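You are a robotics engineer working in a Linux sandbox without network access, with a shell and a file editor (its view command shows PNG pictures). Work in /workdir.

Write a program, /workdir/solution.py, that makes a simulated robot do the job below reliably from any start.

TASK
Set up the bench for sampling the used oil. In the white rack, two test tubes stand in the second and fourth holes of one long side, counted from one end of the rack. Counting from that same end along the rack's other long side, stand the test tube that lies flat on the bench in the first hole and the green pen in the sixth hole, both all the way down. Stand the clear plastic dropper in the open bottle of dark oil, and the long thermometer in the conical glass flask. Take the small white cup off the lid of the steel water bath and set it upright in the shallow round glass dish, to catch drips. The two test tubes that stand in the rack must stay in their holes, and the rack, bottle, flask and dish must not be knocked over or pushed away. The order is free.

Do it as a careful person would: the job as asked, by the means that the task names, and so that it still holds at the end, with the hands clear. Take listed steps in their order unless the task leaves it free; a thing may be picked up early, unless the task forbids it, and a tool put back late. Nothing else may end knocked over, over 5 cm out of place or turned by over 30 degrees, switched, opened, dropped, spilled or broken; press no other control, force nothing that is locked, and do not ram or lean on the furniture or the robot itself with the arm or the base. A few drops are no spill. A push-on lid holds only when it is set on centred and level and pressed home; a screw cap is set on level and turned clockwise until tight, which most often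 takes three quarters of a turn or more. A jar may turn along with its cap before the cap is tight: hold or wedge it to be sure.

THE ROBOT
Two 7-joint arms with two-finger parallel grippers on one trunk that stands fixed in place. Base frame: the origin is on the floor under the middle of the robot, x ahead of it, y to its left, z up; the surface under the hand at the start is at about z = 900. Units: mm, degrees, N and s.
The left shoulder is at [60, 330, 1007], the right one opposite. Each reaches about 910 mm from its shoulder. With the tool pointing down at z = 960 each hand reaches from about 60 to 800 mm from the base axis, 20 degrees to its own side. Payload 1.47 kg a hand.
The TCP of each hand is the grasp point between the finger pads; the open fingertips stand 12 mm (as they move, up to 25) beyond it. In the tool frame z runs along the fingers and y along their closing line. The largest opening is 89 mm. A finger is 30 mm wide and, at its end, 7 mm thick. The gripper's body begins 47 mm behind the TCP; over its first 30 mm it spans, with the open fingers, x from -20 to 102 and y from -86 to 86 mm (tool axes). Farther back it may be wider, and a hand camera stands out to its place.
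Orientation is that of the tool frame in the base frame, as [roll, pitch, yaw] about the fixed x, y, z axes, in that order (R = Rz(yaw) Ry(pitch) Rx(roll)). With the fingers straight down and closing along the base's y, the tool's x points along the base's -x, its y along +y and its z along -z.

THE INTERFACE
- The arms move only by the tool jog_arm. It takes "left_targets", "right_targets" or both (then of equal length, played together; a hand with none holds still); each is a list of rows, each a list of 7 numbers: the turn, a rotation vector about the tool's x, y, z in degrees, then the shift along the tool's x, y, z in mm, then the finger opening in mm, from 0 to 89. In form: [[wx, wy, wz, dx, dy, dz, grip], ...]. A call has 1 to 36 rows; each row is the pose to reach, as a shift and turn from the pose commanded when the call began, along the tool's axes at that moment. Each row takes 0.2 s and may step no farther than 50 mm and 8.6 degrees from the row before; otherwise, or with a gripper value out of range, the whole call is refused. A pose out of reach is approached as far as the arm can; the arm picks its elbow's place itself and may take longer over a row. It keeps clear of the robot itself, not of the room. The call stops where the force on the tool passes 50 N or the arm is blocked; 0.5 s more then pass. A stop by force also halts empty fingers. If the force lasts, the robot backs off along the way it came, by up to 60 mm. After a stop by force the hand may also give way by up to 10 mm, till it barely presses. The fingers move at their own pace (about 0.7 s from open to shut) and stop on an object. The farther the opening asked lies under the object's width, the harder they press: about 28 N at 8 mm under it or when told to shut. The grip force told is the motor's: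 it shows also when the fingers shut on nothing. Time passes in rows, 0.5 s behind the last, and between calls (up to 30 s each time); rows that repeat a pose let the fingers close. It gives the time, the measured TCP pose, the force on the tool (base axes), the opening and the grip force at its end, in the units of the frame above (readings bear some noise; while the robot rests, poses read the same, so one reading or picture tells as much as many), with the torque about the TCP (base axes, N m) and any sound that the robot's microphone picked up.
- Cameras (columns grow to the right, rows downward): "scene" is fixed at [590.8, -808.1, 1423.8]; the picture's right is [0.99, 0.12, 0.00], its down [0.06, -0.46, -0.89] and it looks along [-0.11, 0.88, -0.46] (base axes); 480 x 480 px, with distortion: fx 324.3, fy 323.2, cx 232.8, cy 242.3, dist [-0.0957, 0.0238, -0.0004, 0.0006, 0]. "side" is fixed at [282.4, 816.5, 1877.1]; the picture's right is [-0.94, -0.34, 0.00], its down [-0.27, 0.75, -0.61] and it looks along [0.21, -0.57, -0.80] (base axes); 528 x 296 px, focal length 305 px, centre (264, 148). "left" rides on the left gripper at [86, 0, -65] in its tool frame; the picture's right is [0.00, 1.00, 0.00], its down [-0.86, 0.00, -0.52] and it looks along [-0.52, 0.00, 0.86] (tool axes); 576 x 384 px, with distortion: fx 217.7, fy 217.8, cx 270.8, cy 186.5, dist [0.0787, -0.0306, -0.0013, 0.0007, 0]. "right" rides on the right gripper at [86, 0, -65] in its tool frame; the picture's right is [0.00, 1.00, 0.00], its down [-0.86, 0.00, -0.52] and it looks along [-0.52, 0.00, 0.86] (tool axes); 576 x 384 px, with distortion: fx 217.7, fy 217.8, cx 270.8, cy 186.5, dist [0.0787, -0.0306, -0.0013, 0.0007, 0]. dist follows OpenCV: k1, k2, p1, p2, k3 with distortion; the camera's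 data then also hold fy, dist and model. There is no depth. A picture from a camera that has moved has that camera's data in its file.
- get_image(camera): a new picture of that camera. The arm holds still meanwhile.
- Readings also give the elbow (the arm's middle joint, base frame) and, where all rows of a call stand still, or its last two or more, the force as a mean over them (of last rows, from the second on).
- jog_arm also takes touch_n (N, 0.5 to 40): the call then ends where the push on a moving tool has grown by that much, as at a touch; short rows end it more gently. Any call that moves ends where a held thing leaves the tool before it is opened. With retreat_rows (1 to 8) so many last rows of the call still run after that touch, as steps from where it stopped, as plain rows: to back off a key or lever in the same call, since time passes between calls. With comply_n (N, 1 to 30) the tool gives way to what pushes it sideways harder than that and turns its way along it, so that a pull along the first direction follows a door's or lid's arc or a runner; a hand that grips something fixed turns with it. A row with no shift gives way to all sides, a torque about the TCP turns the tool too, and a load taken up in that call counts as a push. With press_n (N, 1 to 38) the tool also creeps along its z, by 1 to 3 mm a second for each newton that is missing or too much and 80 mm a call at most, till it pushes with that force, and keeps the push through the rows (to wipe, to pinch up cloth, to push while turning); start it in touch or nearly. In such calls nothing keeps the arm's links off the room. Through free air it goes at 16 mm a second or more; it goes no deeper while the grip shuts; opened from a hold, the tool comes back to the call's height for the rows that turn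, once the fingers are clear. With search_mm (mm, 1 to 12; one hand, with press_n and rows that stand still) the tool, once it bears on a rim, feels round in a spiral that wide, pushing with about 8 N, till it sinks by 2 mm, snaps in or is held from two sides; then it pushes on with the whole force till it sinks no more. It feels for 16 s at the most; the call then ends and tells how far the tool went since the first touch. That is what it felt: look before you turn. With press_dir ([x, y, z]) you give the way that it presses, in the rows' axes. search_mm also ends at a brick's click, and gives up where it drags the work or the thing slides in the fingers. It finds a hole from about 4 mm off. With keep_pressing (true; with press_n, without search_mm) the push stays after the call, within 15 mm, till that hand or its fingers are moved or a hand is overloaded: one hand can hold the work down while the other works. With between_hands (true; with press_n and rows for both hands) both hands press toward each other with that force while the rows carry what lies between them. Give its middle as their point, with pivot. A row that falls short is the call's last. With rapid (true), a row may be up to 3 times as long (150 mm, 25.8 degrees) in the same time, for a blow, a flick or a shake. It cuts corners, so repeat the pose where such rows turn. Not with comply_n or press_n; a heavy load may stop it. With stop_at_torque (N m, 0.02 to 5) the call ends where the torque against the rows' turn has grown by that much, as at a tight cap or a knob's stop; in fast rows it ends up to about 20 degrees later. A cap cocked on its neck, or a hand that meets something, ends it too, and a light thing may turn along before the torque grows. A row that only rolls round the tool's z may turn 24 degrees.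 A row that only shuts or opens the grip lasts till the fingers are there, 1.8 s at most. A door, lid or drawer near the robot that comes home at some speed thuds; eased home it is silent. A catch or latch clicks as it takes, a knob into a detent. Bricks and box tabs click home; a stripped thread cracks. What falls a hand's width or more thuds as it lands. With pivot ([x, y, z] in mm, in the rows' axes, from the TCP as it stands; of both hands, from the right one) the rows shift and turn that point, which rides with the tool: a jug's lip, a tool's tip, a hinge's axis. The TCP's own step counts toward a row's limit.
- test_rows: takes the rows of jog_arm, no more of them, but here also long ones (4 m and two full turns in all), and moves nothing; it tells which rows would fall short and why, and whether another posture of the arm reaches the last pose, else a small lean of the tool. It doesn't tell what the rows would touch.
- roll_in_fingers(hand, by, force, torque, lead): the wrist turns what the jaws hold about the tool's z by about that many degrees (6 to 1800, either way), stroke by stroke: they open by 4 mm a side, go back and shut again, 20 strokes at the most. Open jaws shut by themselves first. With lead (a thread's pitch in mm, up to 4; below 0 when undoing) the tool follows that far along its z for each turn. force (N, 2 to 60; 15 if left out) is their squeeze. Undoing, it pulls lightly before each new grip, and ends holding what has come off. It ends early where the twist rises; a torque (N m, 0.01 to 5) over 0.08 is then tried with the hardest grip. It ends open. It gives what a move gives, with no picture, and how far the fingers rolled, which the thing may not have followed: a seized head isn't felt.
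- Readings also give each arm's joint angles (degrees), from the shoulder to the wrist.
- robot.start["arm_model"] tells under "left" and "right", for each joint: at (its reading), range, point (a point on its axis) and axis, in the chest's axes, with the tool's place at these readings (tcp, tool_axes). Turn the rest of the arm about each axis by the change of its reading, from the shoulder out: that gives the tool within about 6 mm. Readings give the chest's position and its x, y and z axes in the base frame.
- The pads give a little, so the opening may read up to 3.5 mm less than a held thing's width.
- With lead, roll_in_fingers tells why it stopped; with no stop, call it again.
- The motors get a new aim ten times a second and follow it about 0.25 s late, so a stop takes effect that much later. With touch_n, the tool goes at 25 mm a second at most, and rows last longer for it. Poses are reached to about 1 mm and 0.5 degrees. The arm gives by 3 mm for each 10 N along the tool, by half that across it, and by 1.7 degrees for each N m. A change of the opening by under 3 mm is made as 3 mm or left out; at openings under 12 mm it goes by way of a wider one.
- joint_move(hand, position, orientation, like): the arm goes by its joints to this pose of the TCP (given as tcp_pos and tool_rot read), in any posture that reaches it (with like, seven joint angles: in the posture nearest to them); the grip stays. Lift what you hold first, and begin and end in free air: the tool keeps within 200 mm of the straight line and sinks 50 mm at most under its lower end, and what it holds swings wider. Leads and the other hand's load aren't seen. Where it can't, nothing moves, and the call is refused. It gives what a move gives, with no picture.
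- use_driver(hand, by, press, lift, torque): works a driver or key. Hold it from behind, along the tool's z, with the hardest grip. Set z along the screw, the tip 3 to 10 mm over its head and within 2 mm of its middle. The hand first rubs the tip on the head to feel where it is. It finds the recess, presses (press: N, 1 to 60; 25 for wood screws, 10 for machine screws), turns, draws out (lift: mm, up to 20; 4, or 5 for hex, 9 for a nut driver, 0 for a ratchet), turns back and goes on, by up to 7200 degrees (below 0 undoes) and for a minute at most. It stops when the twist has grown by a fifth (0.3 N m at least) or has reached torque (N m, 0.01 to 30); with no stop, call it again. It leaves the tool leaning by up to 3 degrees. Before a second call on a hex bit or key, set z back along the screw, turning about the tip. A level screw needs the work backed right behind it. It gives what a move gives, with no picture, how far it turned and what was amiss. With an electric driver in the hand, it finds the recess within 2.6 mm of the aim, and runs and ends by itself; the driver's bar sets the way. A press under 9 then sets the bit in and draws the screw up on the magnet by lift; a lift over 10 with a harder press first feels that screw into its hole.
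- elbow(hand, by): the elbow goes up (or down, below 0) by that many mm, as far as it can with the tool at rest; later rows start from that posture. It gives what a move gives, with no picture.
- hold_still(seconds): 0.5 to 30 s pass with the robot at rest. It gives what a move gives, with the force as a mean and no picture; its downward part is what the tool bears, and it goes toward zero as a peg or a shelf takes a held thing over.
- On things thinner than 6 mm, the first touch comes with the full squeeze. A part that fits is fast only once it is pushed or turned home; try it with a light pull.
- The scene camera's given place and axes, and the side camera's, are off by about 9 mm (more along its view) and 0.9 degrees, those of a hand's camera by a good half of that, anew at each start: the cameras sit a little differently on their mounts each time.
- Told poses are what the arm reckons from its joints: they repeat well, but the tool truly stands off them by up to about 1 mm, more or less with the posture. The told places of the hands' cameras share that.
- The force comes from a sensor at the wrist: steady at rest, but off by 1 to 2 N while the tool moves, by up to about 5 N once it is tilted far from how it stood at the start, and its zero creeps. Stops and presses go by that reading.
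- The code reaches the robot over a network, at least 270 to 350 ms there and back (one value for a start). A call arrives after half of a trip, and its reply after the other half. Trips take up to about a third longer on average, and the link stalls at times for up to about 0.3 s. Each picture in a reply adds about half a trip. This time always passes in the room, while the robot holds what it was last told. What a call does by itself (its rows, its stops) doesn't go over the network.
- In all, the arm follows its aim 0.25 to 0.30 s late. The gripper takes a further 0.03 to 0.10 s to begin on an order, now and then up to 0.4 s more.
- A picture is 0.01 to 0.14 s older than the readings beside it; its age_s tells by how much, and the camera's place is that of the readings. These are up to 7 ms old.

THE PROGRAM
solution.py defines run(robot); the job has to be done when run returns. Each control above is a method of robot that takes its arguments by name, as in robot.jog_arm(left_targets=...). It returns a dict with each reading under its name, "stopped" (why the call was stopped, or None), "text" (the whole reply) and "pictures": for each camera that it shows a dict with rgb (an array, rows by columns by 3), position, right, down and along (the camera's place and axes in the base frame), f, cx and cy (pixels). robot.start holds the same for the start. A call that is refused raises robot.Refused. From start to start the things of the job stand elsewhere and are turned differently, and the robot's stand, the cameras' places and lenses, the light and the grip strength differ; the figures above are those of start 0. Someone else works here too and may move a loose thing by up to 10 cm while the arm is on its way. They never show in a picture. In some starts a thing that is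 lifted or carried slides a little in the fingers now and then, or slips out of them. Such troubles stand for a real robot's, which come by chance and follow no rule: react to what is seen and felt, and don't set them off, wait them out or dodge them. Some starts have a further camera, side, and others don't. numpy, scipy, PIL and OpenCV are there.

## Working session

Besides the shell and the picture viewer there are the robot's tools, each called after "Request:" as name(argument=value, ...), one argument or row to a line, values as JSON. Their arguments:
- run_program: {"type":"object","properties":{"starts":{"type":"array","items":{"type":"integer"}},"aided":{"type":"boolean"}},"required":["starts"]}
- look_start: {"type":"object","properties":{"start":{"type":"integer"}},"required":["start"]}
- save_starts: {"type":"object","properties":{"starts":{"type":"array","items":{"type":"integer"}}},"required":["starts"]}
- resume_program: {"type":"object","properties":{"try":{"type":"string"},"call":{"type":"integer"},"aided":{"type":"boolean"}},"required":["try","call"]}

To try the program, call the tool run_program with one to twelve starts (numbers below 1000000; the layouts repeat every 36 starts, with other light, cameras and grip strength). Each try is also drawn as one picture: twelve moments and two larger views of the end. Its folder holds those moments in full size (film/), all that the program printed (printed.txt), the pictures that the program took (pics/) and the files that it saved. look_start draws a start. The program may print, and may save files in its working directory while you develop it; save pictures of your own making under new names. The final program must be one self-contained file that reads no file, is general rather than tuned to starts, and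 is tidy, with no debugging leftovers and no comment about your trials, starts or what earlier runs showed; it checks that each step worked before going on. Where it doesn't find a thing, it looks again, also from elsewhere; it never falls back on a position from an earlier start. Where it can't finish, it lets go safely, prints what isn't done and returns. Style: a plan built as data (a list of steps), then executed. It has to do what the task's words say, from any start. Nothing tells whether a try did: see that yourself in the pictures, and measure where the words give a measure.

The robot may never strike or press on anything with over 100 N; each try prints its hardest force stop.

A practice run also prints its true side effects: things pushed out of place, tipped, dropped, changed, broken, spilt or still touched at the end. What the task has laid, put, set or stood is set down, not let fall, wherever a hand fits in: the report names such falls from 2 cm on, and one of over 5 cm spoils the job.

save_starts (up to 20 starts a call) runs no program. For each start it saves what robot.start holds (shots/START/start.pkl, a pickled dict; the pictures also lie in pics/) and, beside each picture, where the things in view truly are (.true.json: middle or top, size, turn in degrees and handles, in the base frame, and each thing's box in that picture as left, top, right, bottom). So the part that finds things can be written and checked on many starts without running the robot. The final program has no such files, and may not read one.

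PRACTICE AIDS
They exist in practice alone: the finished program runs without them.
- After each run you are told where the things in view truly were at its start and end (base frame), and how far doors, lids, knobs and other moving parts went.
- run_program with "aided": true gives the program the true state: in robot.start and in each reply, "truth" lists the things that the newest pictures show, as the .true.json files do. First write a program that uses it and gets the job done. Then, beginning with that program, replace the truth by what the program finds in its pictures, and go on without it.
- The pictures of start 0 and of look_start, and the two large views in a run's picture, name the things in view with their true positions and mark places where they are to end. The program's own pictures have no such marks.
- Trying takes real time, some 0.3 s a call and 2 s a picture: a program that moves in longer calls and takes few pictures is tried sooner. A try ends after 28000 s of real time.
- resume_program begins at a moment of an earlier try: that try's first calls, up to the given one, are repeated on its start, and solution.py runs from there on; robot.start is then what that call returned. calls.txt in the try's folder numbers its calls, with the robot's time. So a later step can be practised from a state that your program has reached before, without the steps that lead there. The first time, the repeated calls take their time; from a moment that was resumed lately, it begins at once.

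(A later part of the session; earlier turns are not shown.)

View /workdir/dev/a.png

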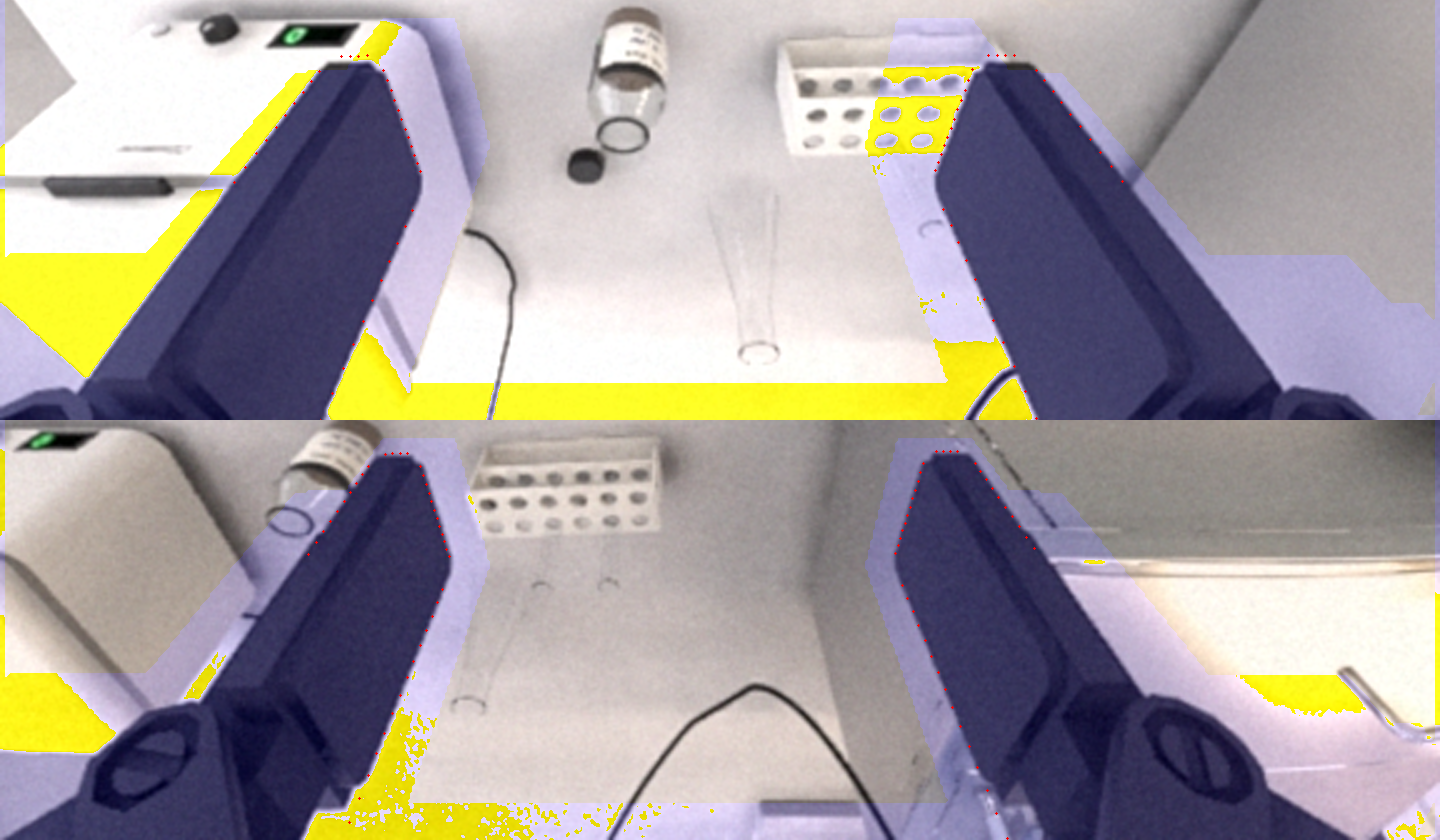

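```bash
cd /workdir; ls; ls parts dev runs; wc -l parts/*.py; cat parts/p0_head.py parts/p1_kin.py
```

```text
dev
parts
pics
runs
shots
solution.py
start0
dev:
__pycache__
a.png
b.png
c.png
dv.py
e1.py
e2.py
ex.py
k0.py
layouts.pkl
lib.py
m0.pkl
mont.py
sh.py
t1.py
t2.py
t3.py
t4.py
t5.py
t6.py
t7.py
t8.py
t9.py
tab.py
tab2.py
vw.py

parts:
p0_head.py
p1_kin.py
p2_space.py
p3_view.py
p4_calib.py

runs:
003_start0
004_start0
005_start0
    6 parts/p0_head.py
  139 parts/p1_kin.py
  189 parts/p2_space.py
  197 parts/p3_view.py
  127 parts/p4_calib.py
  658 total
import cv2
import numpy as np
from scipy import ndimage
from scipy.optimize import least_squares
from scipy.spatial.transform import Rotation

# ---------------------------------------------------------------- geometry and kinematics

UP = np.array([0.0, 0.0, 1.0])
HANDS = ('left', 'right')
OTHER = {'left': 'right', 'right': 'left'}
SHOULDER = {'left': np.array([60.0, 330.0, 1007.0]), 'right': np.array([60.0, -330.0, 1007.0])}
LINKS = ((0, 0, 0), (-90, 0, 0), (90, 0, 293), (90, 52.5, 0), (90, 77.5, 342.5), (90, 0, 0), (-90, 76, 97))
FLANGE_TO_TCP = 149.8
JOINT_SIGN = {'left': np.array([-1, 1, -1, -1, -1, 1, -1.0]), 'right': np.array([1, 1, 1, -1, 1, 1, 1.0])}
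JOINT_ZERO = np.array([0, 0, 0, 180, 0, 0, 0.0])
JOINT_LOW = np.array([-175, -116, -175, 24, -175, -95, -175.0])
JOINT_HIGH = np.array([175, 118, 175, 165, 175, 178, 175.0])


def unit(v):
    v = np.asarray(v, float)
    return v / np.maximum(np.linalg.norm(v, axis=-1, keepdims=True), 1e-12)


def heading(degrees):
    a = np.radians(degrees)
    return np.stack([np.cos(a), np.sin(a), np.zeros_like(a)], -1)


def bearing(v):
    return float(np.degrees(np.arctan2(v[1], v[0])))


def wrap(degrees):
    return (np.asarray(degrees) + 180.0) % 360.0 - 180.0


def turn(axis, degrees):
    return Rotation.from_rotvec(unit(axis) * np.radians(degrees)).as_matrix()


def pose(rotation, position):
    m = np.eye(4)
    m[:3, :3], m[:3, 3] = rotation, position
    return m


def shifted(m, by):
    return pose(m[:3, :3], m[:3, 3] + by)


def apply(m, points):
    return np.asarray(points, float) @ m[:3, :3].T + m[:3, 3]


def pose_gap(a, b):
    """Distance and angle between two poses."""
    angle = Rotation.from_matrix(a[:3, :3].T @ b[:3, :3]).magnitude()
    return float(np.linalg.norm(a[:3, 3] - b[:3, 3])), float(np.degrees(angle))


def link_matrix(index, theta):
    alpha, a, d = LINKS[index]
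    ca, sa = np.cos(np.radians(alpha)), np.sin(np.radians(alpha))
    c, s = np.cos(theta), np.sin(theta)
    m = np.zeros(np.shape(theta) + (4, 4))
    m[..., 0, 0], m[..., 0, 1], m[..., 0, 3] = c, -s, a
    m[..., 1, 0], m[..., 1, 1], m[..., 1, 2], m[..., 1, 3] = s * ca, c * ca, -sa, -sa * d
    m[..., 2, 0], m[..., 2, 1], m[..., 2, 2], m[..., 2, 3] = s * sa, c * sa, ca, ca * d
    m[..., 3, 3] = 1.0
    return m


def link_frames(hand, joints):
    """Frames of the seven links and of the tool, for joint readings of shape (..., 7)."""
    theta = np.radians(np.asarray(joints, float) * JOINT_SIGN[hand] + JOINT_ZERO)
    m = pose(np.eye(3), SHOULDER[hand])
    frames = []
    for i in range(7):
        m = m @ link_matrix(i, theta[..., i])
        frames.append(m)
    frames.append(m @ pose(np.eye(3), [0, 0, FLANGE_TO_TCP]))
    return np.stack(frames, -3)


def postures(hand, tool, step=4.0):
    """All postures that put the tool at this pose, sampled along the last joint."""
    t7 = np.radians(np.arange(-174.0, 174.1, step))
    f6 = tool @ pose(np.eye(3), [0, 0, -FLANGE_TO_TCP]) @ np.linalg.inv(link_matrix(6, t7))
    u6 = np.einsum('nji,nj->ni', f6[:, :3, :3], SHOULDER[hand] - f6[:, :3, 3])
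    upper, fore = np.array([-52.5, -293.0]), np.array([77.5, -342.5])
    lu, lf = np.linalg.norm(upper), np.linalg.norm(fore)
    cosine = (lu ** 2 + lf ** 2 - (u6 ** 2).sum(1)) / (2 * lu * lf)
    start = np.arctan2(upper[1], upper[0])
    t4 = np.arccos(np.clip(cosine, -1, 1)) + start - np.arctan2(fore[1], fore[0])
    ax, az = lu * np.cos(start - t4) - fore[0], fore[1] - lu * np.sin(start - t4)
    sine = az / np.maximum(np.hypot(u6[:, 0], u6[:, 1]), 1e-9)
    ok = (np.abs(cosine) < 1) & (np.abs(sine) < 1)
    if not ok.any():
        return np.zeros((0, 7))
    t7, f6, u6, t4, ax, sine = (x[ok] for x in (t7, f6, u6, t4, ax, sine))
    found = []
    for branch in (np.arcsin(sine), np.pi - np.arcsin(sine)):
        t6 = branch - np.arctan2(u6[:, 1], u6[:, 0])
        t5 = np.arctan2(0 * ax, ax) - np.arctan2(-u6[:, 2], np.cos(t6) * u6[:, 0] - np.sin(t6) * u6[:, 1])
        r = f6[:, :3, :3] @ (link_matrix(3, t4) @ link_matrix(4, t5) @ link_matrix(5, t6))[:, :3, :3].swapaxes(1, 2)
        t1, t3 = np.arctan2(r[:, 1, 2], r[:, 0, 2]), np.arctan2(r[:, 2, 1], -r[:, 2, 0])
        t2 = np.arccos(np.clip(r[:, 2, 2], -1, 1))
        found.append(np.stack([t1, t2, t3, t4, t5, t6, t7], 1))
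        found.append(np.stack([t1 + np.pi, -t2, t3 + np.pi, t4, t5, t6, t7], 1))
    joints = wrap((np.degrees(np.concatenate(found)) - JOINT_ZERO) * JOINT_SIGN[hand])
    return joints[joint_margin(joints) > 0]


def joint_margin(joints):
    return np.minimum(joints - JOINT_LOW, JOINT_HIGH - joints).min(-1)


def follow(hand, joints, tools):
    """Least-motion tracking of tool poses from postures (n, 7): gives (n, poses, 7) and who kept up."""
    q = np.array(joints, float)
    track, ok = [], np.ones(len(q), bool)
    for tool in tools:
        for _ in range(4):
            f = link_frames(hand, q)
            tcp = f[:, 7, :3, 3]
            spin = Rotation.from_matrix(tool[:3, :3] @ f[:, 7, :3, :3].swapaxes(1, 2)).as_rotvec()
            miss = np.concatenate([tool[:3, 3] - tcp, 300 * spin], 1)
            axes = f[:, :7, :3, 2] * JOINT_SIGN[hand][:, None]
            jac = np.concatenate([np.cross(axes, tcp[:, None] - f[:, :7, :3, 3]), 300 * axes], 2)
            gain = np.linalg.solve(jac.swapaxes(1, 2) @ jac + 25 * np.eye(6), miss[..., None])
            q = q + np.clip(np.degrees(jac @ gain)[..., 0], -12, 12)
        ok &= (np.linalg.norm(miss, axis=1) < 1.0) & (joint_margin(q) > 0)
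        track.append(q)
    return np.stack(track, 1), ok


def between(a, b, mm=25.0, degrees=6.0):
    """Poses on the straight way from a (left out) to b."""
    distance, angle = pose_gap(a, b)
    n = max(1, int(np.ceil(max(distance / mm, angle / degrees))))
    spin = Rotation.from_matrix(a[:3, :3].T @ b[:3, :3]).as_rotvec()
    return [pose(a[:3, :3] @ Rotation.from_rotvec(spin * k / n).as_matrix(),
                 a[:3, 3] + (b[:3, 3] - a[:3, 3]) * k / n) for k in range(1, n + 1)]
```

```bash
cd /workdir; cat parts/p2_space.py
```

```text
# ---------------------------------------------------------------- what the arms must keep clear of

def beads(a, b, radius, end_radius=None, spacing=0.6):
    """Spheres (x, y, z, r) strung from a to b."""
    end_radius = radius if end_radius is None else end_radius
    n = 1 + int(np.ceil(np.linalg.norm(np.subtract(b, a)) / (spacing * min(radius, end_radius))))
    return np.linspace([*a, radius], [*b, end_radius], n)


ARM_SPHERES = (
    (0, beads((0, 0, -260), (0, 0, 0), 58, spacing=1.0)),
    (1, np.concatenate([beads((0, 0, 0), (0, 0, 80), 54), beads((0, 0, 80), (0, -120, 65), 54),
                        beads((0, -130, 0), (0, -200, 0), 50)])),
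    (2, beads((0, 0, -80), (52, 0, 0), 52)),
    (3, np.concatenate([beads((0, 0, 0), (0, 0, 85), 50), beads((0, 0, 85), (77, -80, 80), 48),
                        beads((77, -100, 0), (77, -200, 0), 45)])),
    (4, np.concatenate([beads((0, 0, -130), (0, 50, -50), 42), beads((0, 50, -50), (0, 50, 0), 43)])),
    (5, np.concatenate([beads((0, 0, 0), (76, -15, 0), 45), beads((76, -15, 0), (76, 85, 0), 41),
                        [[45, 35, 0, 40]]])),
)
LINK_SPHERES = {'right': ARM_SPHERES,
                'left': tuple((i, s * ([1, 1, -1, 1] if i % 2 else [1, -1, 1, 1])) for i, s in ARM_SPHERES)}


def fingertip(opening):
    """How far the fingertips stand beyond the TCP."""
    return 25.3 - 13.1 * (abs(opening - 20.0) / 69.0) ** 2.2


def hand_spheres(opening):
    """The gripper and its camera, in the tool frame."""
    parts = [beads((0, -29, -68), (0, 29, -68), 24), beads((0, -23, -95), (0, 23, -95), 31),
             beads((0, -15, -125), (0, 15, -125), 38), beads((40, 0, -130), (90, 0, -90), 11, spacing=1.5),
             [[95, 0, -82, 26], [-43, 0, -100, 27], [0, 45, -160, 15], [0, -45, -160, 15]]]
    half, tip = opening / 2, fingertip(opening)
    for side in (-1, 1):
        parts += [beads((-11, side * (half + 3.5), tip - 4), (11, side * (half + 3.5), tip - 4), 4, spacing=2)]
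        parts += [beads((x, side * (half + 7), tip - 17), (x, side * (half + 8), tip - 48), 8, spacing=1.4)
                  for x in (-7, 7)]
        parts += [beads((0, side * (half + 15), tip - 56), (0, side * (48 + 0.55 * half), -50), 15, spacing=1.2),
                  [[0, side * (42 + 0.3 * half), -66, 16]]]
    return np.concatenate(parts)


def arm_spheres(hand, joints):
    """Spheres of the arm's links for postures (n, 7), shape (n, m, 4), and the tool poses."""
    frames = link_frames(hand, joints)
    return np.concatenate([placed(frames[:, i], s) for i, s in LINK_SPHERES[hand]], 1), frames[:, 7]


def placed(frames, spheres):
    """Spheres carried by frames (n, 4, 4)."""
    out = np.empty((len(frames), len(spheres), 4))
    out[..., :3] = spheres[:, :3] @ frames[:, :3, :3].swapaxes(1, 2) + frames[:, None, :3, 3]
    out[..., 3] = spheres[:, 3]
    return out


class Box:
    def __init__(self, frame, low, high):
        self.inverse = np.linalg.inv(frame)
        self.middle, self.half = np.add(high, low) / 2, np.subtract(high, low) / 2

    def distance(self, points):
        d = np.abs(apply(self.inverse, points) - self.middle) - self.half
        return np.linalg.norm(np.maximum(d, 0), axis=-1) + np.minimum(d.max(-1), 0)


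class Capsule:
    def __init__(self, a, b, radius):
        self.a, self.span, self.radius = np.array(a, float), np.subtract(b, a), radius

    def distance(self, points):
        d = points - self.a
        t = np.clip(d @ self.span / max(self.span @ self.span, 1e-9), 0, 1)
        return np.linalg.norm(d - t[..., None] * self.span, axis=-1) - self.radius


class Column:
    """An upright cylinder."""

    def __init__(self, centre, radius, top):
        self.centre, self.radius, self.top = np.array(centre[:2], float), radius, top

    def distance(self, points):
        side = np.linalg.norm(points[..., :2] - self.centre, axis=-1) - self.radius
        above = points[..., 2] - self.top
        return np.hypot(np.maximum(side, 0), np.maximum(above, 0)) + np.minimum(np.maximum(side, above), 0)


def gap(spheres, solids):
    """Least distance from each set of spheres (..., m, 4) to the solids."""
    least = np.full(spheres.shape[:-2], 1e3)
    points = np.ascontiguousarray(spheres[..., :3])
    for solid in solids:
        least = np.minimum(least, (solid.distance(points) - spheres[..., 3]).min(-1))
    return least


def mutual_gap(a, b):
    """Least distance between sets of spheres (n, i, 4) and (n, j, 4) or (j, 4)."""
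    pa, pb = a[..., :3], b[..., :3]
    square = (pa ** 2).sum(-1)[..., :, None] + (pb ** 2).sum(-1)[..., None, :] - 2 * pa @ pb.swapaxes(-1, -2)
    return (np.sqrt(np.maximum(square, 0)) - a[..., :, None, 3] - b[..., None, :, 3]).min((-1, -2))


TRUNK = [Box(np.eye(4), (-140, -440, 0), (170, 440, 745)), Capsule((-60, 0, 740), (-60, 0, 1480), 40),
         Box(np.eye(4), (-130, -110, 1430), (30, 110, 1560))]
NEAR_SHOULDER = sum(len(s) for i, s in ARM_SPHERES if i <= 2)
BEYOND_ELBOW = sum(len(s) for i, s in ARM_SPHERES if i <= 3)
BASE_COLUMN = len(ARM_SPHERES[0][1])


class Space:
    """The room as one arm meets it, with a given opening and load."""

    def __init__(self, hand, solids, other_arm, opening, load=None):
        self.hand, self.solids, self.other_arm = hand, list(solids) + TRUNK, other_arm
        self.tool = hand_spheres(opening)
        if load is not None:
            self.tool = np.concatenate([self.tool, load])

    def tool_gap(self, tools):
        return gap(placed(np.reshape(tools, (-1, 4, 4)), self.tool), self.solids)

    def link_gap(self, joints):
        links, tools = arm_spheres(self.hand, np.reshape(joints, (-1, 7)))
        tool = placed(tools, self.tool)
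        moving = links[:, BASE_COLUMN:]
        own = mutual_gap(np.concatenate([links[:, BEYOND_ELBOW:], tool], 1), links[:, :NEAR_SHOULDER])
        own = np.minimum(own, mutual_gap(tool, links[:, NEAR_SHOULDER:BEYOND_ELBOW]))
        other = mutual_gap(np.concatenate([moving, tool], 1), self.other_arm)
        return np.minimum(gap(moving, self.solids), np.minimum(own + 10, other - 15))

    def gap(self, joints):
        joints = np.reshape(joints, (-1, 7))
        return np.minimum(self.link_gap(joints), self.tool_gap(link_frames(self.hand, joints)[:, 7]))

    def free(self, a, b, margin):
        n = 2 + int((np.abs(b - a) * JOINT_SWEEP).sum() / 30)
        way = np.linspace(a, b, n)
        return self.gap(way[2::5] if n > 5 else way).min() > margin and self.gap(way).min() > margin

    def route(self, start, goal, rng, margin=30.0):
        """Postures to pass on the way to the goal (grown from both ends, then shortened), or None."""
        margin = min(margin, self.gap(np.array([start, goal])).min() - 3)
        if self.free(start, goal, margin):
            return [goal]
        trees = [([start], [-1]), ([goal], [-1])]
        low = np.maximum(np.minimum(start, goal) - 70, JOINT_LOW + 6)
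        high = np.minimum(np.maximum(start, goal) + 70, JOINT_HIGH - 6)

        def grow(tree, aim, longest):
            nodes, parents = tree
            near = int(np.argmin((np.abs(np.array(nodes) - aim) * JOINT_SWEEP).sum(1)))
            step = aim - nodes[near]
            new = nodes[near] + step * min(1.0, longest / max((np.abs(step) * JOINT_SWEEP).sum(), 1e-6))
            if not self.free(nodes[near], new, margin):
                return None
            nodes.append(new)
            parents.append(near)
            return new

        def branch(tree):
            nodes, parents = tree
            chain, i = [], len(nodes) - 1
            while i >= 0:
                chain.append(nodes[i])
                i = parents[i]
            return chain

        for k in range(900):
            new = grow(trees[k % 2], rng.uniform(low, high), 500)
            if new is not None and grow(trees[1 - k % 2], new, 1e9) is not None:
                return self.shorten(branch(trees[0])[::-1] + branch(trees[1])[1:], margin)[1:]
        return None

    def shorten(self, way, margin):
        for _ in range(3):
            way = [p for a, b in zip(way, way[1:]) for p in (a, (a + b) / 2)] + [way[-1]]
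            short, i = [way[0]], 0
            while i < len(way) - 1:
                i = next((j for j in range(len(way) - 1, i + 1, -1) if self.free(way[i], way[j], margin)), i + 1)
                short.append(way[i])
            way = short
        return way


JOINT_SWEEP = np.array([12, 12, 8, 9, 4, 5, 2.5])  # about how many mm the hand moves for a degree of each joint
```

```bash
cd /workdir; cat parts/p3_view.py parts/p4_calib.py
```

```text
# ---------------------------------------------------------------- pictures

BENCH_Z = 900.0


class Mount:
    """Where a hand camera sits in the tool frame; it starts as told and is refined on the fingers and the rack."""

    def __init__(self, told):
        self.told, self.change = told, np.zeros(6)
        self.fingers, self.sightings = None, []

    def matrix(self, change=None):
        change = self.change if change is None else change
        return self.told @ pose(Rotation.from_rotvec(change[3:], degrees=True).as_matrix(), change[:3])


def picture_pose(picture):
    axes = np.stack([picture['right'], picture['down'], picture['along']], 1)
    return pose(Rotation.from_matrix(axes).as_matrix(), picture['position'])


class View:
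    """A picture with its camera; that of a hand is placed by the tool's pose and the mount."""

    def __init__(self, picture, hand=None, tool=None, mount=None, opening=89.0):
        self.rgb = np.asarray(picture['rgb'])
        self.hand, self.tool, self.mount, self.opening = hand, tool, mount, opening
        self.told = picture_pose(picture)
        self.focal = np.array([picture['f'], picture.get('fy', picture['f'])])
        self.centre = np.array([picture['cx'], picture['cy']])
        self.dist = np.array(picture.get('dist', np.zeros(5)), float)
        self.layers = {}

    @property
    def camera(self):
        return self.told if self.hand is None else self.tool @ self.mount.matrix()

    @property
    def eye(self):
        return self.camera[:3, 3]

    def project(self, points, camera=None):
        """Pixels of points (..., 3); far outside the picture for what lies behind or beside the camera."""
        camera = self.camera if camera is None else camera
        p = (points - camera[:3, 3]) @ camera[:3, :3]
        depth = np.maximum(p[..., 2], 1e-3)
        x, y = p[..., 0] / depth, p[..., 1] / depth
        r2 = np.minimum(x * x + y * y, 2.8)
        k1, k2, p1, p2, k3 = self.dist
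        scale = 1 + r2 * (k1 + r2 * (k2 + r2 * k3))
        u = x * scale + 2 * p1 * x * y + p2 * (r2 + 2 * x * x)
        v = y * scale + 2 * p2 * x * y + p1 * (r2 + 2 * y * y)
        pixels = np.stack([u, v], -1) * self.focal + self.centre
        pixels[(r2 >= 2.8) | (p[..., 2] < 1)] = -1000.0
        return pixels

    def rays(self, pixels):
        """Directions in the camera's frame, with a depth of one."""
        lens = np.array([[self.focal[0], 0, self.centre[0]], [0, self.focal[1], self.centre[1]], [0, 0, 1]])
        flat = cv2.undistortPoints(np.asarray(pixels, float).reshape(-1, 1, 2), lens, self.dist)[:, 0]
        return np.c_[flat, np.ones(len(flat))]

    def layer(self, name):
        if name not in self.layers:
            self.layers[name] = getattr(self, 'make_' + name)()
        return self.layers[name]

    def make_colour(self):
        return np.log(self.rgb.astype(np.float32) + 12)

    def make_light(self):
        return np.log(self.layer('grey') + 12)

    def make_grey(self):
        return self.rgb.astype(np.float32) @ np.float32([0.3, 0.5, 0.2])

    def make_clear(self):
        """One where the picture shows the room, zero on the hand's own gripper and at the border."""
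        clear = np.zeros(self.rgb.shape[:2], np.uint8)
        clear[2:-2, 2:-2] = 1
        if self.hand is not None:
            half, tip = self.opening / 2, fingertip(self.opening)
            boxes = [((-25, -55, -150), (25, 55, -45))]
            for side in (-1, 1):
                boxes += [((-16, side * (half - 1), tip + 1), (16, side * (half + 8), tip - 60)),
                          ((-16, side * half, tip - 12), (16, side * (half + 16), tip - 60)),
                          ((-18, side * (half + 2), tip - 42), (18, side * (half + 30), -60)),
                          ((-10, side * (half + 10), -32), (10, side * (63 + 0.55 * half), -60))]
            slack = 2.0
            for a, b in boxes:
                low, high = np.minimum(a, b) - slack, np.maximum(a, b) + slack
                solid = np.stack(np.meshgrid(*np.linspace(low, high, 7).T), -1).reshape(-1, 3)
                pixels = self.project(solid, self.mount.matrix())
                pixels = pixels[pixels[:, 0] > -900]
                if len(pixels) > 2:
                    cv2.fillConvexPoly(clear, cv2.convexHull(pixels.astype(np.int32)), 0)
        return clear.astype(np.float32)

    def read(self, name, pixels):
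        """A layer's values at pixels (..., 2)."""
        shape = pixels.shape[:-1]
        flat = pixels.reshape(-1, 2).astype(np.float32)
        padded = np.zeros((-(-len(flat) // 1024) * 1024, 2), np.float32)
        padded[:len(flat)] = flat
        border = cv2.BORDER_CONSTANT if name == 'clear' else cv2.BORDER_REPLICATE
        values = cv2.remap(self.layer(name), padded.reshape(-1, 1024, 2), None, cv2.INTER_LINEAR, borderMode=border)
        return values.reshape(-1, *values.shape[2:])[:len(flat)].reshape(shape + values.shape[2:])

    def sees(self, points):
        return self.read('clear', self.project(np.asarray(points, float))) > 0.99

    def grain(self, points):
        """How many mm a pixel spans at these points."""
        return np.linalg.norm(points - self.eye, axis=-1) / self.focal[0]


class Patch:
    """A level grid of points, onto which pictures are laid."""

    def __init__(self, centre, size, step, yaw=0.0):
        self.step, self.yaw = step, yaw
        self.axes = np.array([heading(yaw), heading(yaw + 90.0)])
        self.shape = tuple(int(n) for n in np.ceil(np.broadcast_to(size, 2) / step))
        self.origin = np.array(centre, float) - (np.array(self.shape) - 1) / 2 * step @ self.axes
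        self.points = self.at(np.stack(np.indices(self.shape), -1))

    def at(self, index):
        return self.origin + np.asarray(index, float) * self.step @ self.axes

    def lay(self, view, name):
        """The layer as it falls on the grid, and where the view covers the grid."""
        pixels = view.project(self.points)
        return view.read(name, pixels), (view.read('clear', pixels) > 0.99).astype(np.float32)


def blur(image, sigma):
    return cv2.GaussianBlur(image, (0, 0), sigma)


def correlate(image, kernel):
    return cv2.filter2D(image, -1, np.float32(kernel), borderType=cv2.BORDER_CONSTANT)


def slopes(image):
    return cv2.Sobel(image, -1, 0, 1, scale=0.125), cv2.Sobel(image, -1, 1, 0, scale=0.125)


def peaks(score, count, spacing):
    """Indices of the highest local maxima."""
    score, found = score.copy(), []
    for _ in range(count):
        i, j = np.unravel_index(np.argmax(score), score.shape)
        found.append((int(i), int(j)))
        cv2.circle(score, (int(j), int(i)), int(spacing), -1e9, -1)
    return found


def summit(values):
    """Place of the maximum along the last axis, between samples, and its height."""
    i = np.clip(values.argmax(-1), 1, values.shape[-1] - 2)[..., None]
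    a, b, c = (np.take_along_axis(values, i + k, -1)[..., 0] for k in (-1, 0, 1))
    return i[..., 0] + np.clip(0.5 * (a - c) / np.minimum(a - 2 * b + c, -1e-9), -1, 1), b


def onto_level(rays, camera, z):
    """Where rays of a camera meet the level z."""
    d = rays @ camera[:3, :3].T
    return camera[:3, 3] + d * ((z - camera[2, 3]) / d[:, 2])[:, None]


class Trace:
    """Edges (bright toward the outward side) or dark lines, looked for across a curve as a view shows it."""

    def __init__(self, view, points, tangents, outward, reach, kind, camera=None, layer='grey', sigma=0.8):
        self.view = view
        start = view.project(points, camera)
        along = unit(view.project(points + 0.2 * tangents, camera) - start)
        self.normal = along[:, ::-1] * [1, -1]
        self.normal *= np.sign(((view.project(points + 0.2 * outward, camera) - start) * self.normal).sum(1))[:, None]
        steps = np.arange(-reach - 3.0, reach + 3.01, 0.5)
        line = start[:, None] + steps[:, None] * self.normal[:, None]
        profile = np.mean([view.read(layer, line + k * along[:, None]) for k in (-1, 0, 1)], 0)
        response = ndimage.gaussian_filter1d(profile, 2 * sigma, axis=1, order=1 if kind == 'edge' else 2)
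        where, self.strength = summit(response[:, 6:-6] * (1 - 0.4 * (steps[6:-6] / reach) ** 2))
        self.pixels = start + (0.5 * where - reach)[:, None] * self.normal
        self.seen = view.read('clear', self.pixels) > 0.99

    def misses(self, points, camera=None):
        """By how many pixels the curve lies outward of what was found."""
        return ((self.view.project(points, camera) - self.pixels) * self.normal).sum(1)


def circle(count):
    """Outward and tangent directions round a level circle."""
    angles = np.arange(count) * 360.0 / count
    return heading(angles), heading(angles + 90)
# ---------------------------------------------------------------- the rack, and the hand cameras' true places

RACK_TOP = 975.0
RACK_SIZE = (192.0, 68.0)
HOLE_LEVEL = 973.5  # the middle of the top plate
HOLE_RADIUS = 9.5
HOLES = np.array([[30.0 * (k - 2.5), side * 16.0, 0.0] for side in (-1, 1) for k in range(6)])


def finger_outline():
    """Points on the outline of the open fingers, with tangents and outward directions (tool frame)."""
    inner, outer, tip = 44.35, 51.0, 12.2
    edges = (((15, inner + 1.5, tip), (15, outer - 1.5, tip), (0, 0, 1), 4),
             ((12, inner, tip), (-12, inner, tip), (0, -1, 0.5), 12),
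             ((-15, inner, tip - 5), (-15, inner, tip - 45), (0, -1, 0), 16),
             ((15, outer, tip - 3), (15, outer, tip - 20), (0, 1, 0), 10))
    rows = [(p * flip, unit(np.subtract(b, a)) * flip, np.array(out) * flip)
            for flip in (np.array([1, 1, 1]), np.array([1, -1, 1])) for a, b, out, n in edges
            for p in np.linspace(a, b, n)]
    return [np.array(column) for column in zip(*rows)]


def fit_mount_to_fingers(view):
    """Finds the camera's shift on its mount from how the open fingers show in a picture."""
    points, tangents, outward = finger_outline()
    mount, best = view.mount, np.zeros(3)
    for span, step, pixels in (((14, 14, 28), 2.0, 3.0), ((3, 3, 5), 0.7, 1.5)):
        shifts = np.stack(np.meshgrid(*[np.arange(-s, s + 0.1, step) for s in span]), -1).reshape(-1, 3) + best
        camera = mount.matrix(np.zeros(6))
        normal = Trace(view, points, tangents, outward, 2, 'edge', camera).normal
        at = view.project(points - (shifts @ camera[:3, :3].T)[:, None], camera)
        bright, dark = view.read('light', at + pixels * normal), view.read('light', at - pixels * normal)
        best = shifts[np.clip(bright - dark, -0.3, 0.7).mean(1).argmax()]
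    mount.change = np.r_[best, 0, 0, 0]
    mount.fingers = Trace(view, points, tangents, outward, 3, 'edge', mount.matrix())
    refit_mounts([mount])


def refit_mounts(mounts):
    """Fits the mounts to the fingers' outlines and to all sightings of the rack's holes.

    Gives the rack's frame for each run of sightings, and the typical miss in pixels."""
    outline = finger_outline()[0]
    runs = {}
    for mount in mounts:
        for run, frame, _, _, _ in mount.sightings:
            runs.setdefault(run, frame)

    def frames(x):
        moves = x[7 * len(mounts):].reshape(-1, 3)
        return {run: frame @ pose(turn(UP, m[2]), [m[0], m[1], 0]) for (run, frame), m in zip(runs.items(), moves)}

    def hole_misses(x):
        racks = frames(x)
        return [((view.project(apply(racks[run], HOLES), view.tool @ mount.matrix(x[7 * k:7 * k + 6])) - pixels)
                 * good[:, None]).ravel()
                for k, mount in enumerate(mounts) for run, _, view, pixels, good in mount.sightings]

    def misses(x):
        out = hole_misses(x)
        for k, mount in enumerate(mounts):
            change, spread = x[7 * k:7 * k + 6], x[7 * k + 6]
            weight = 0.4 * np.clip(mount.fingers.strength / 8, 0, 1)
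            out += [(mount.fingers.misses(outline, mount.matrix(change)) + spread) * weight,
                    change / [30, 30, 30, 1, 1, 1] * (0.5 if mount.sightings else 3.0), [spread * 0.3]]
        return np.concatenate(out)

    start = np.concatenate([np.r_[mount.change, 0] for mount in mounts] + [np.zeros(3 * len(runs))])
    x = least_squares(misses, start, loss='soft_l1', f_scale=0.4, diff_step=None, x_scale='jac').x
    for k, mount in enumerate(mounts):
        mount.change = x[7 * k:7 * k + 6]
    left_over = np.abs(np.concatenate(hole_misses(x) + [[0.0]]))
    return frames(x), float(np.median(left_over[left_over > 0])) if left_over.any() else 0.0


def hole_map(patch, view):
    """How much each place of the patch looks like a hole in a bright plate, and where the view covers it."""
    light, cover = patch.lay(view, 'light')
    di, dj = slopes(blur(light, 0.8 / patch.step))
    size = np.hypot(di, dj) + 0.012 * patch.step
    n = int(HOLE_RADIUS / patch.step) + 3
    i, j = np.indices((2 * n + 1, 2 * n + 1)) - n
    r = np.maximum(np.hypot(i, j), 1e-6)
    ring = np.exp(-0.5 * ((r * patch.step - HOLE_RADIUS + 0.5) / 1.3) ** 2)
    ring /= ring.sum()
    score = correlate(di / size * cover, ring * i / r) + correlate(dj / size * cover, ring * j / r)
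    steep = (view.eye[2] - HOLE_LEVEL) / np.linalg.norm(patch.points - view.eye, axis=-1)
    worth = np.float32(np.clip((2.8 - view.grain(patch.points) / np.sqrt(np.maximum(steep, 0.01))) / 1.2, 0, 1))
    return score * worth, correlate(cover, ring) * worth


def search_rack(views, patch, yaws):
    """The best place and turn of the twelve holes within the patch: the rack's frame and its score."""
    maps = [hole_map(patch, view) for view in views]
    holes = sum(m[0] for m in maps) / (sum(m[1] for m in maps) + 0.15)
    beyond = np.array([[end * 105.0, side * 16.0, 0] for end in (-1, 1) for side in (-1, 1)])
    best = (-1.0, None)
    for yaw in yaws:
        total = np.zeros_like(holes)
        for point, weight in [(p, 1.0) for p in HOLES] + [(p, -0.5) for p in beyond]:
            di, dj = patch.axes @ turn(UP, yaw) @ point / patch.step
            total += weight * cv2.warpAffine(holes, np.array([[1, 0, -dj], [0, 1, -di]]), holes.shape[::-1])
        index = np.unravel_index(total.argmax(), total.shape)
        if total[index] / 12 > best[0]:
            best = (float(total[index]) / 12, pose(turn(UP, yaw), patch.at(index)))
    return best[1], best[0]


def sight_holes(view, frame):
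    """Pixels of the holes' middles in a view, given the rack's frame to a few mm, and which are sure."""
    outward, tangents = circle(28)
    middles = apply(frame, HOLES)
    good = np.zeros(12, bool)
    for k, middle in enumerate(middles):
        for reach in (4.0, 2.0):
            pixels = max(1.5, reach / view.grain(middle))
            trace = Trace(view, middle + HOLE_RADIUS * outward, tangents, outward, pixels, 'edge', layer='light')
            found = onto_level(view.rays(trace.pixels), view.camera, HOLE_LEVEL) - middle
            off = np.linalg.norm(found, axis=1) - HOLE_RADIUS
            weight = np.clip(trace.strength / 0.008, 0, 1) * trace.seen
            design, fit = np.c_[outward[:, :2], np.ones(28)], np.zeros(3)
            for _ in range(6):
                w = weight / (1 + ((off - design @ fit) / 0.7) ** 2)
                fit = np.linalg.solve(design.T @ (w[:, None] * design) + np.diag([0.05, 0.05, 1]), design.T @ (w * off))
            middle += [fit[0], fit[1], 0]
        good[k] = w.sum() > 14 and trace.seen.mean() > 0.9
    return view.project(middles), good
```

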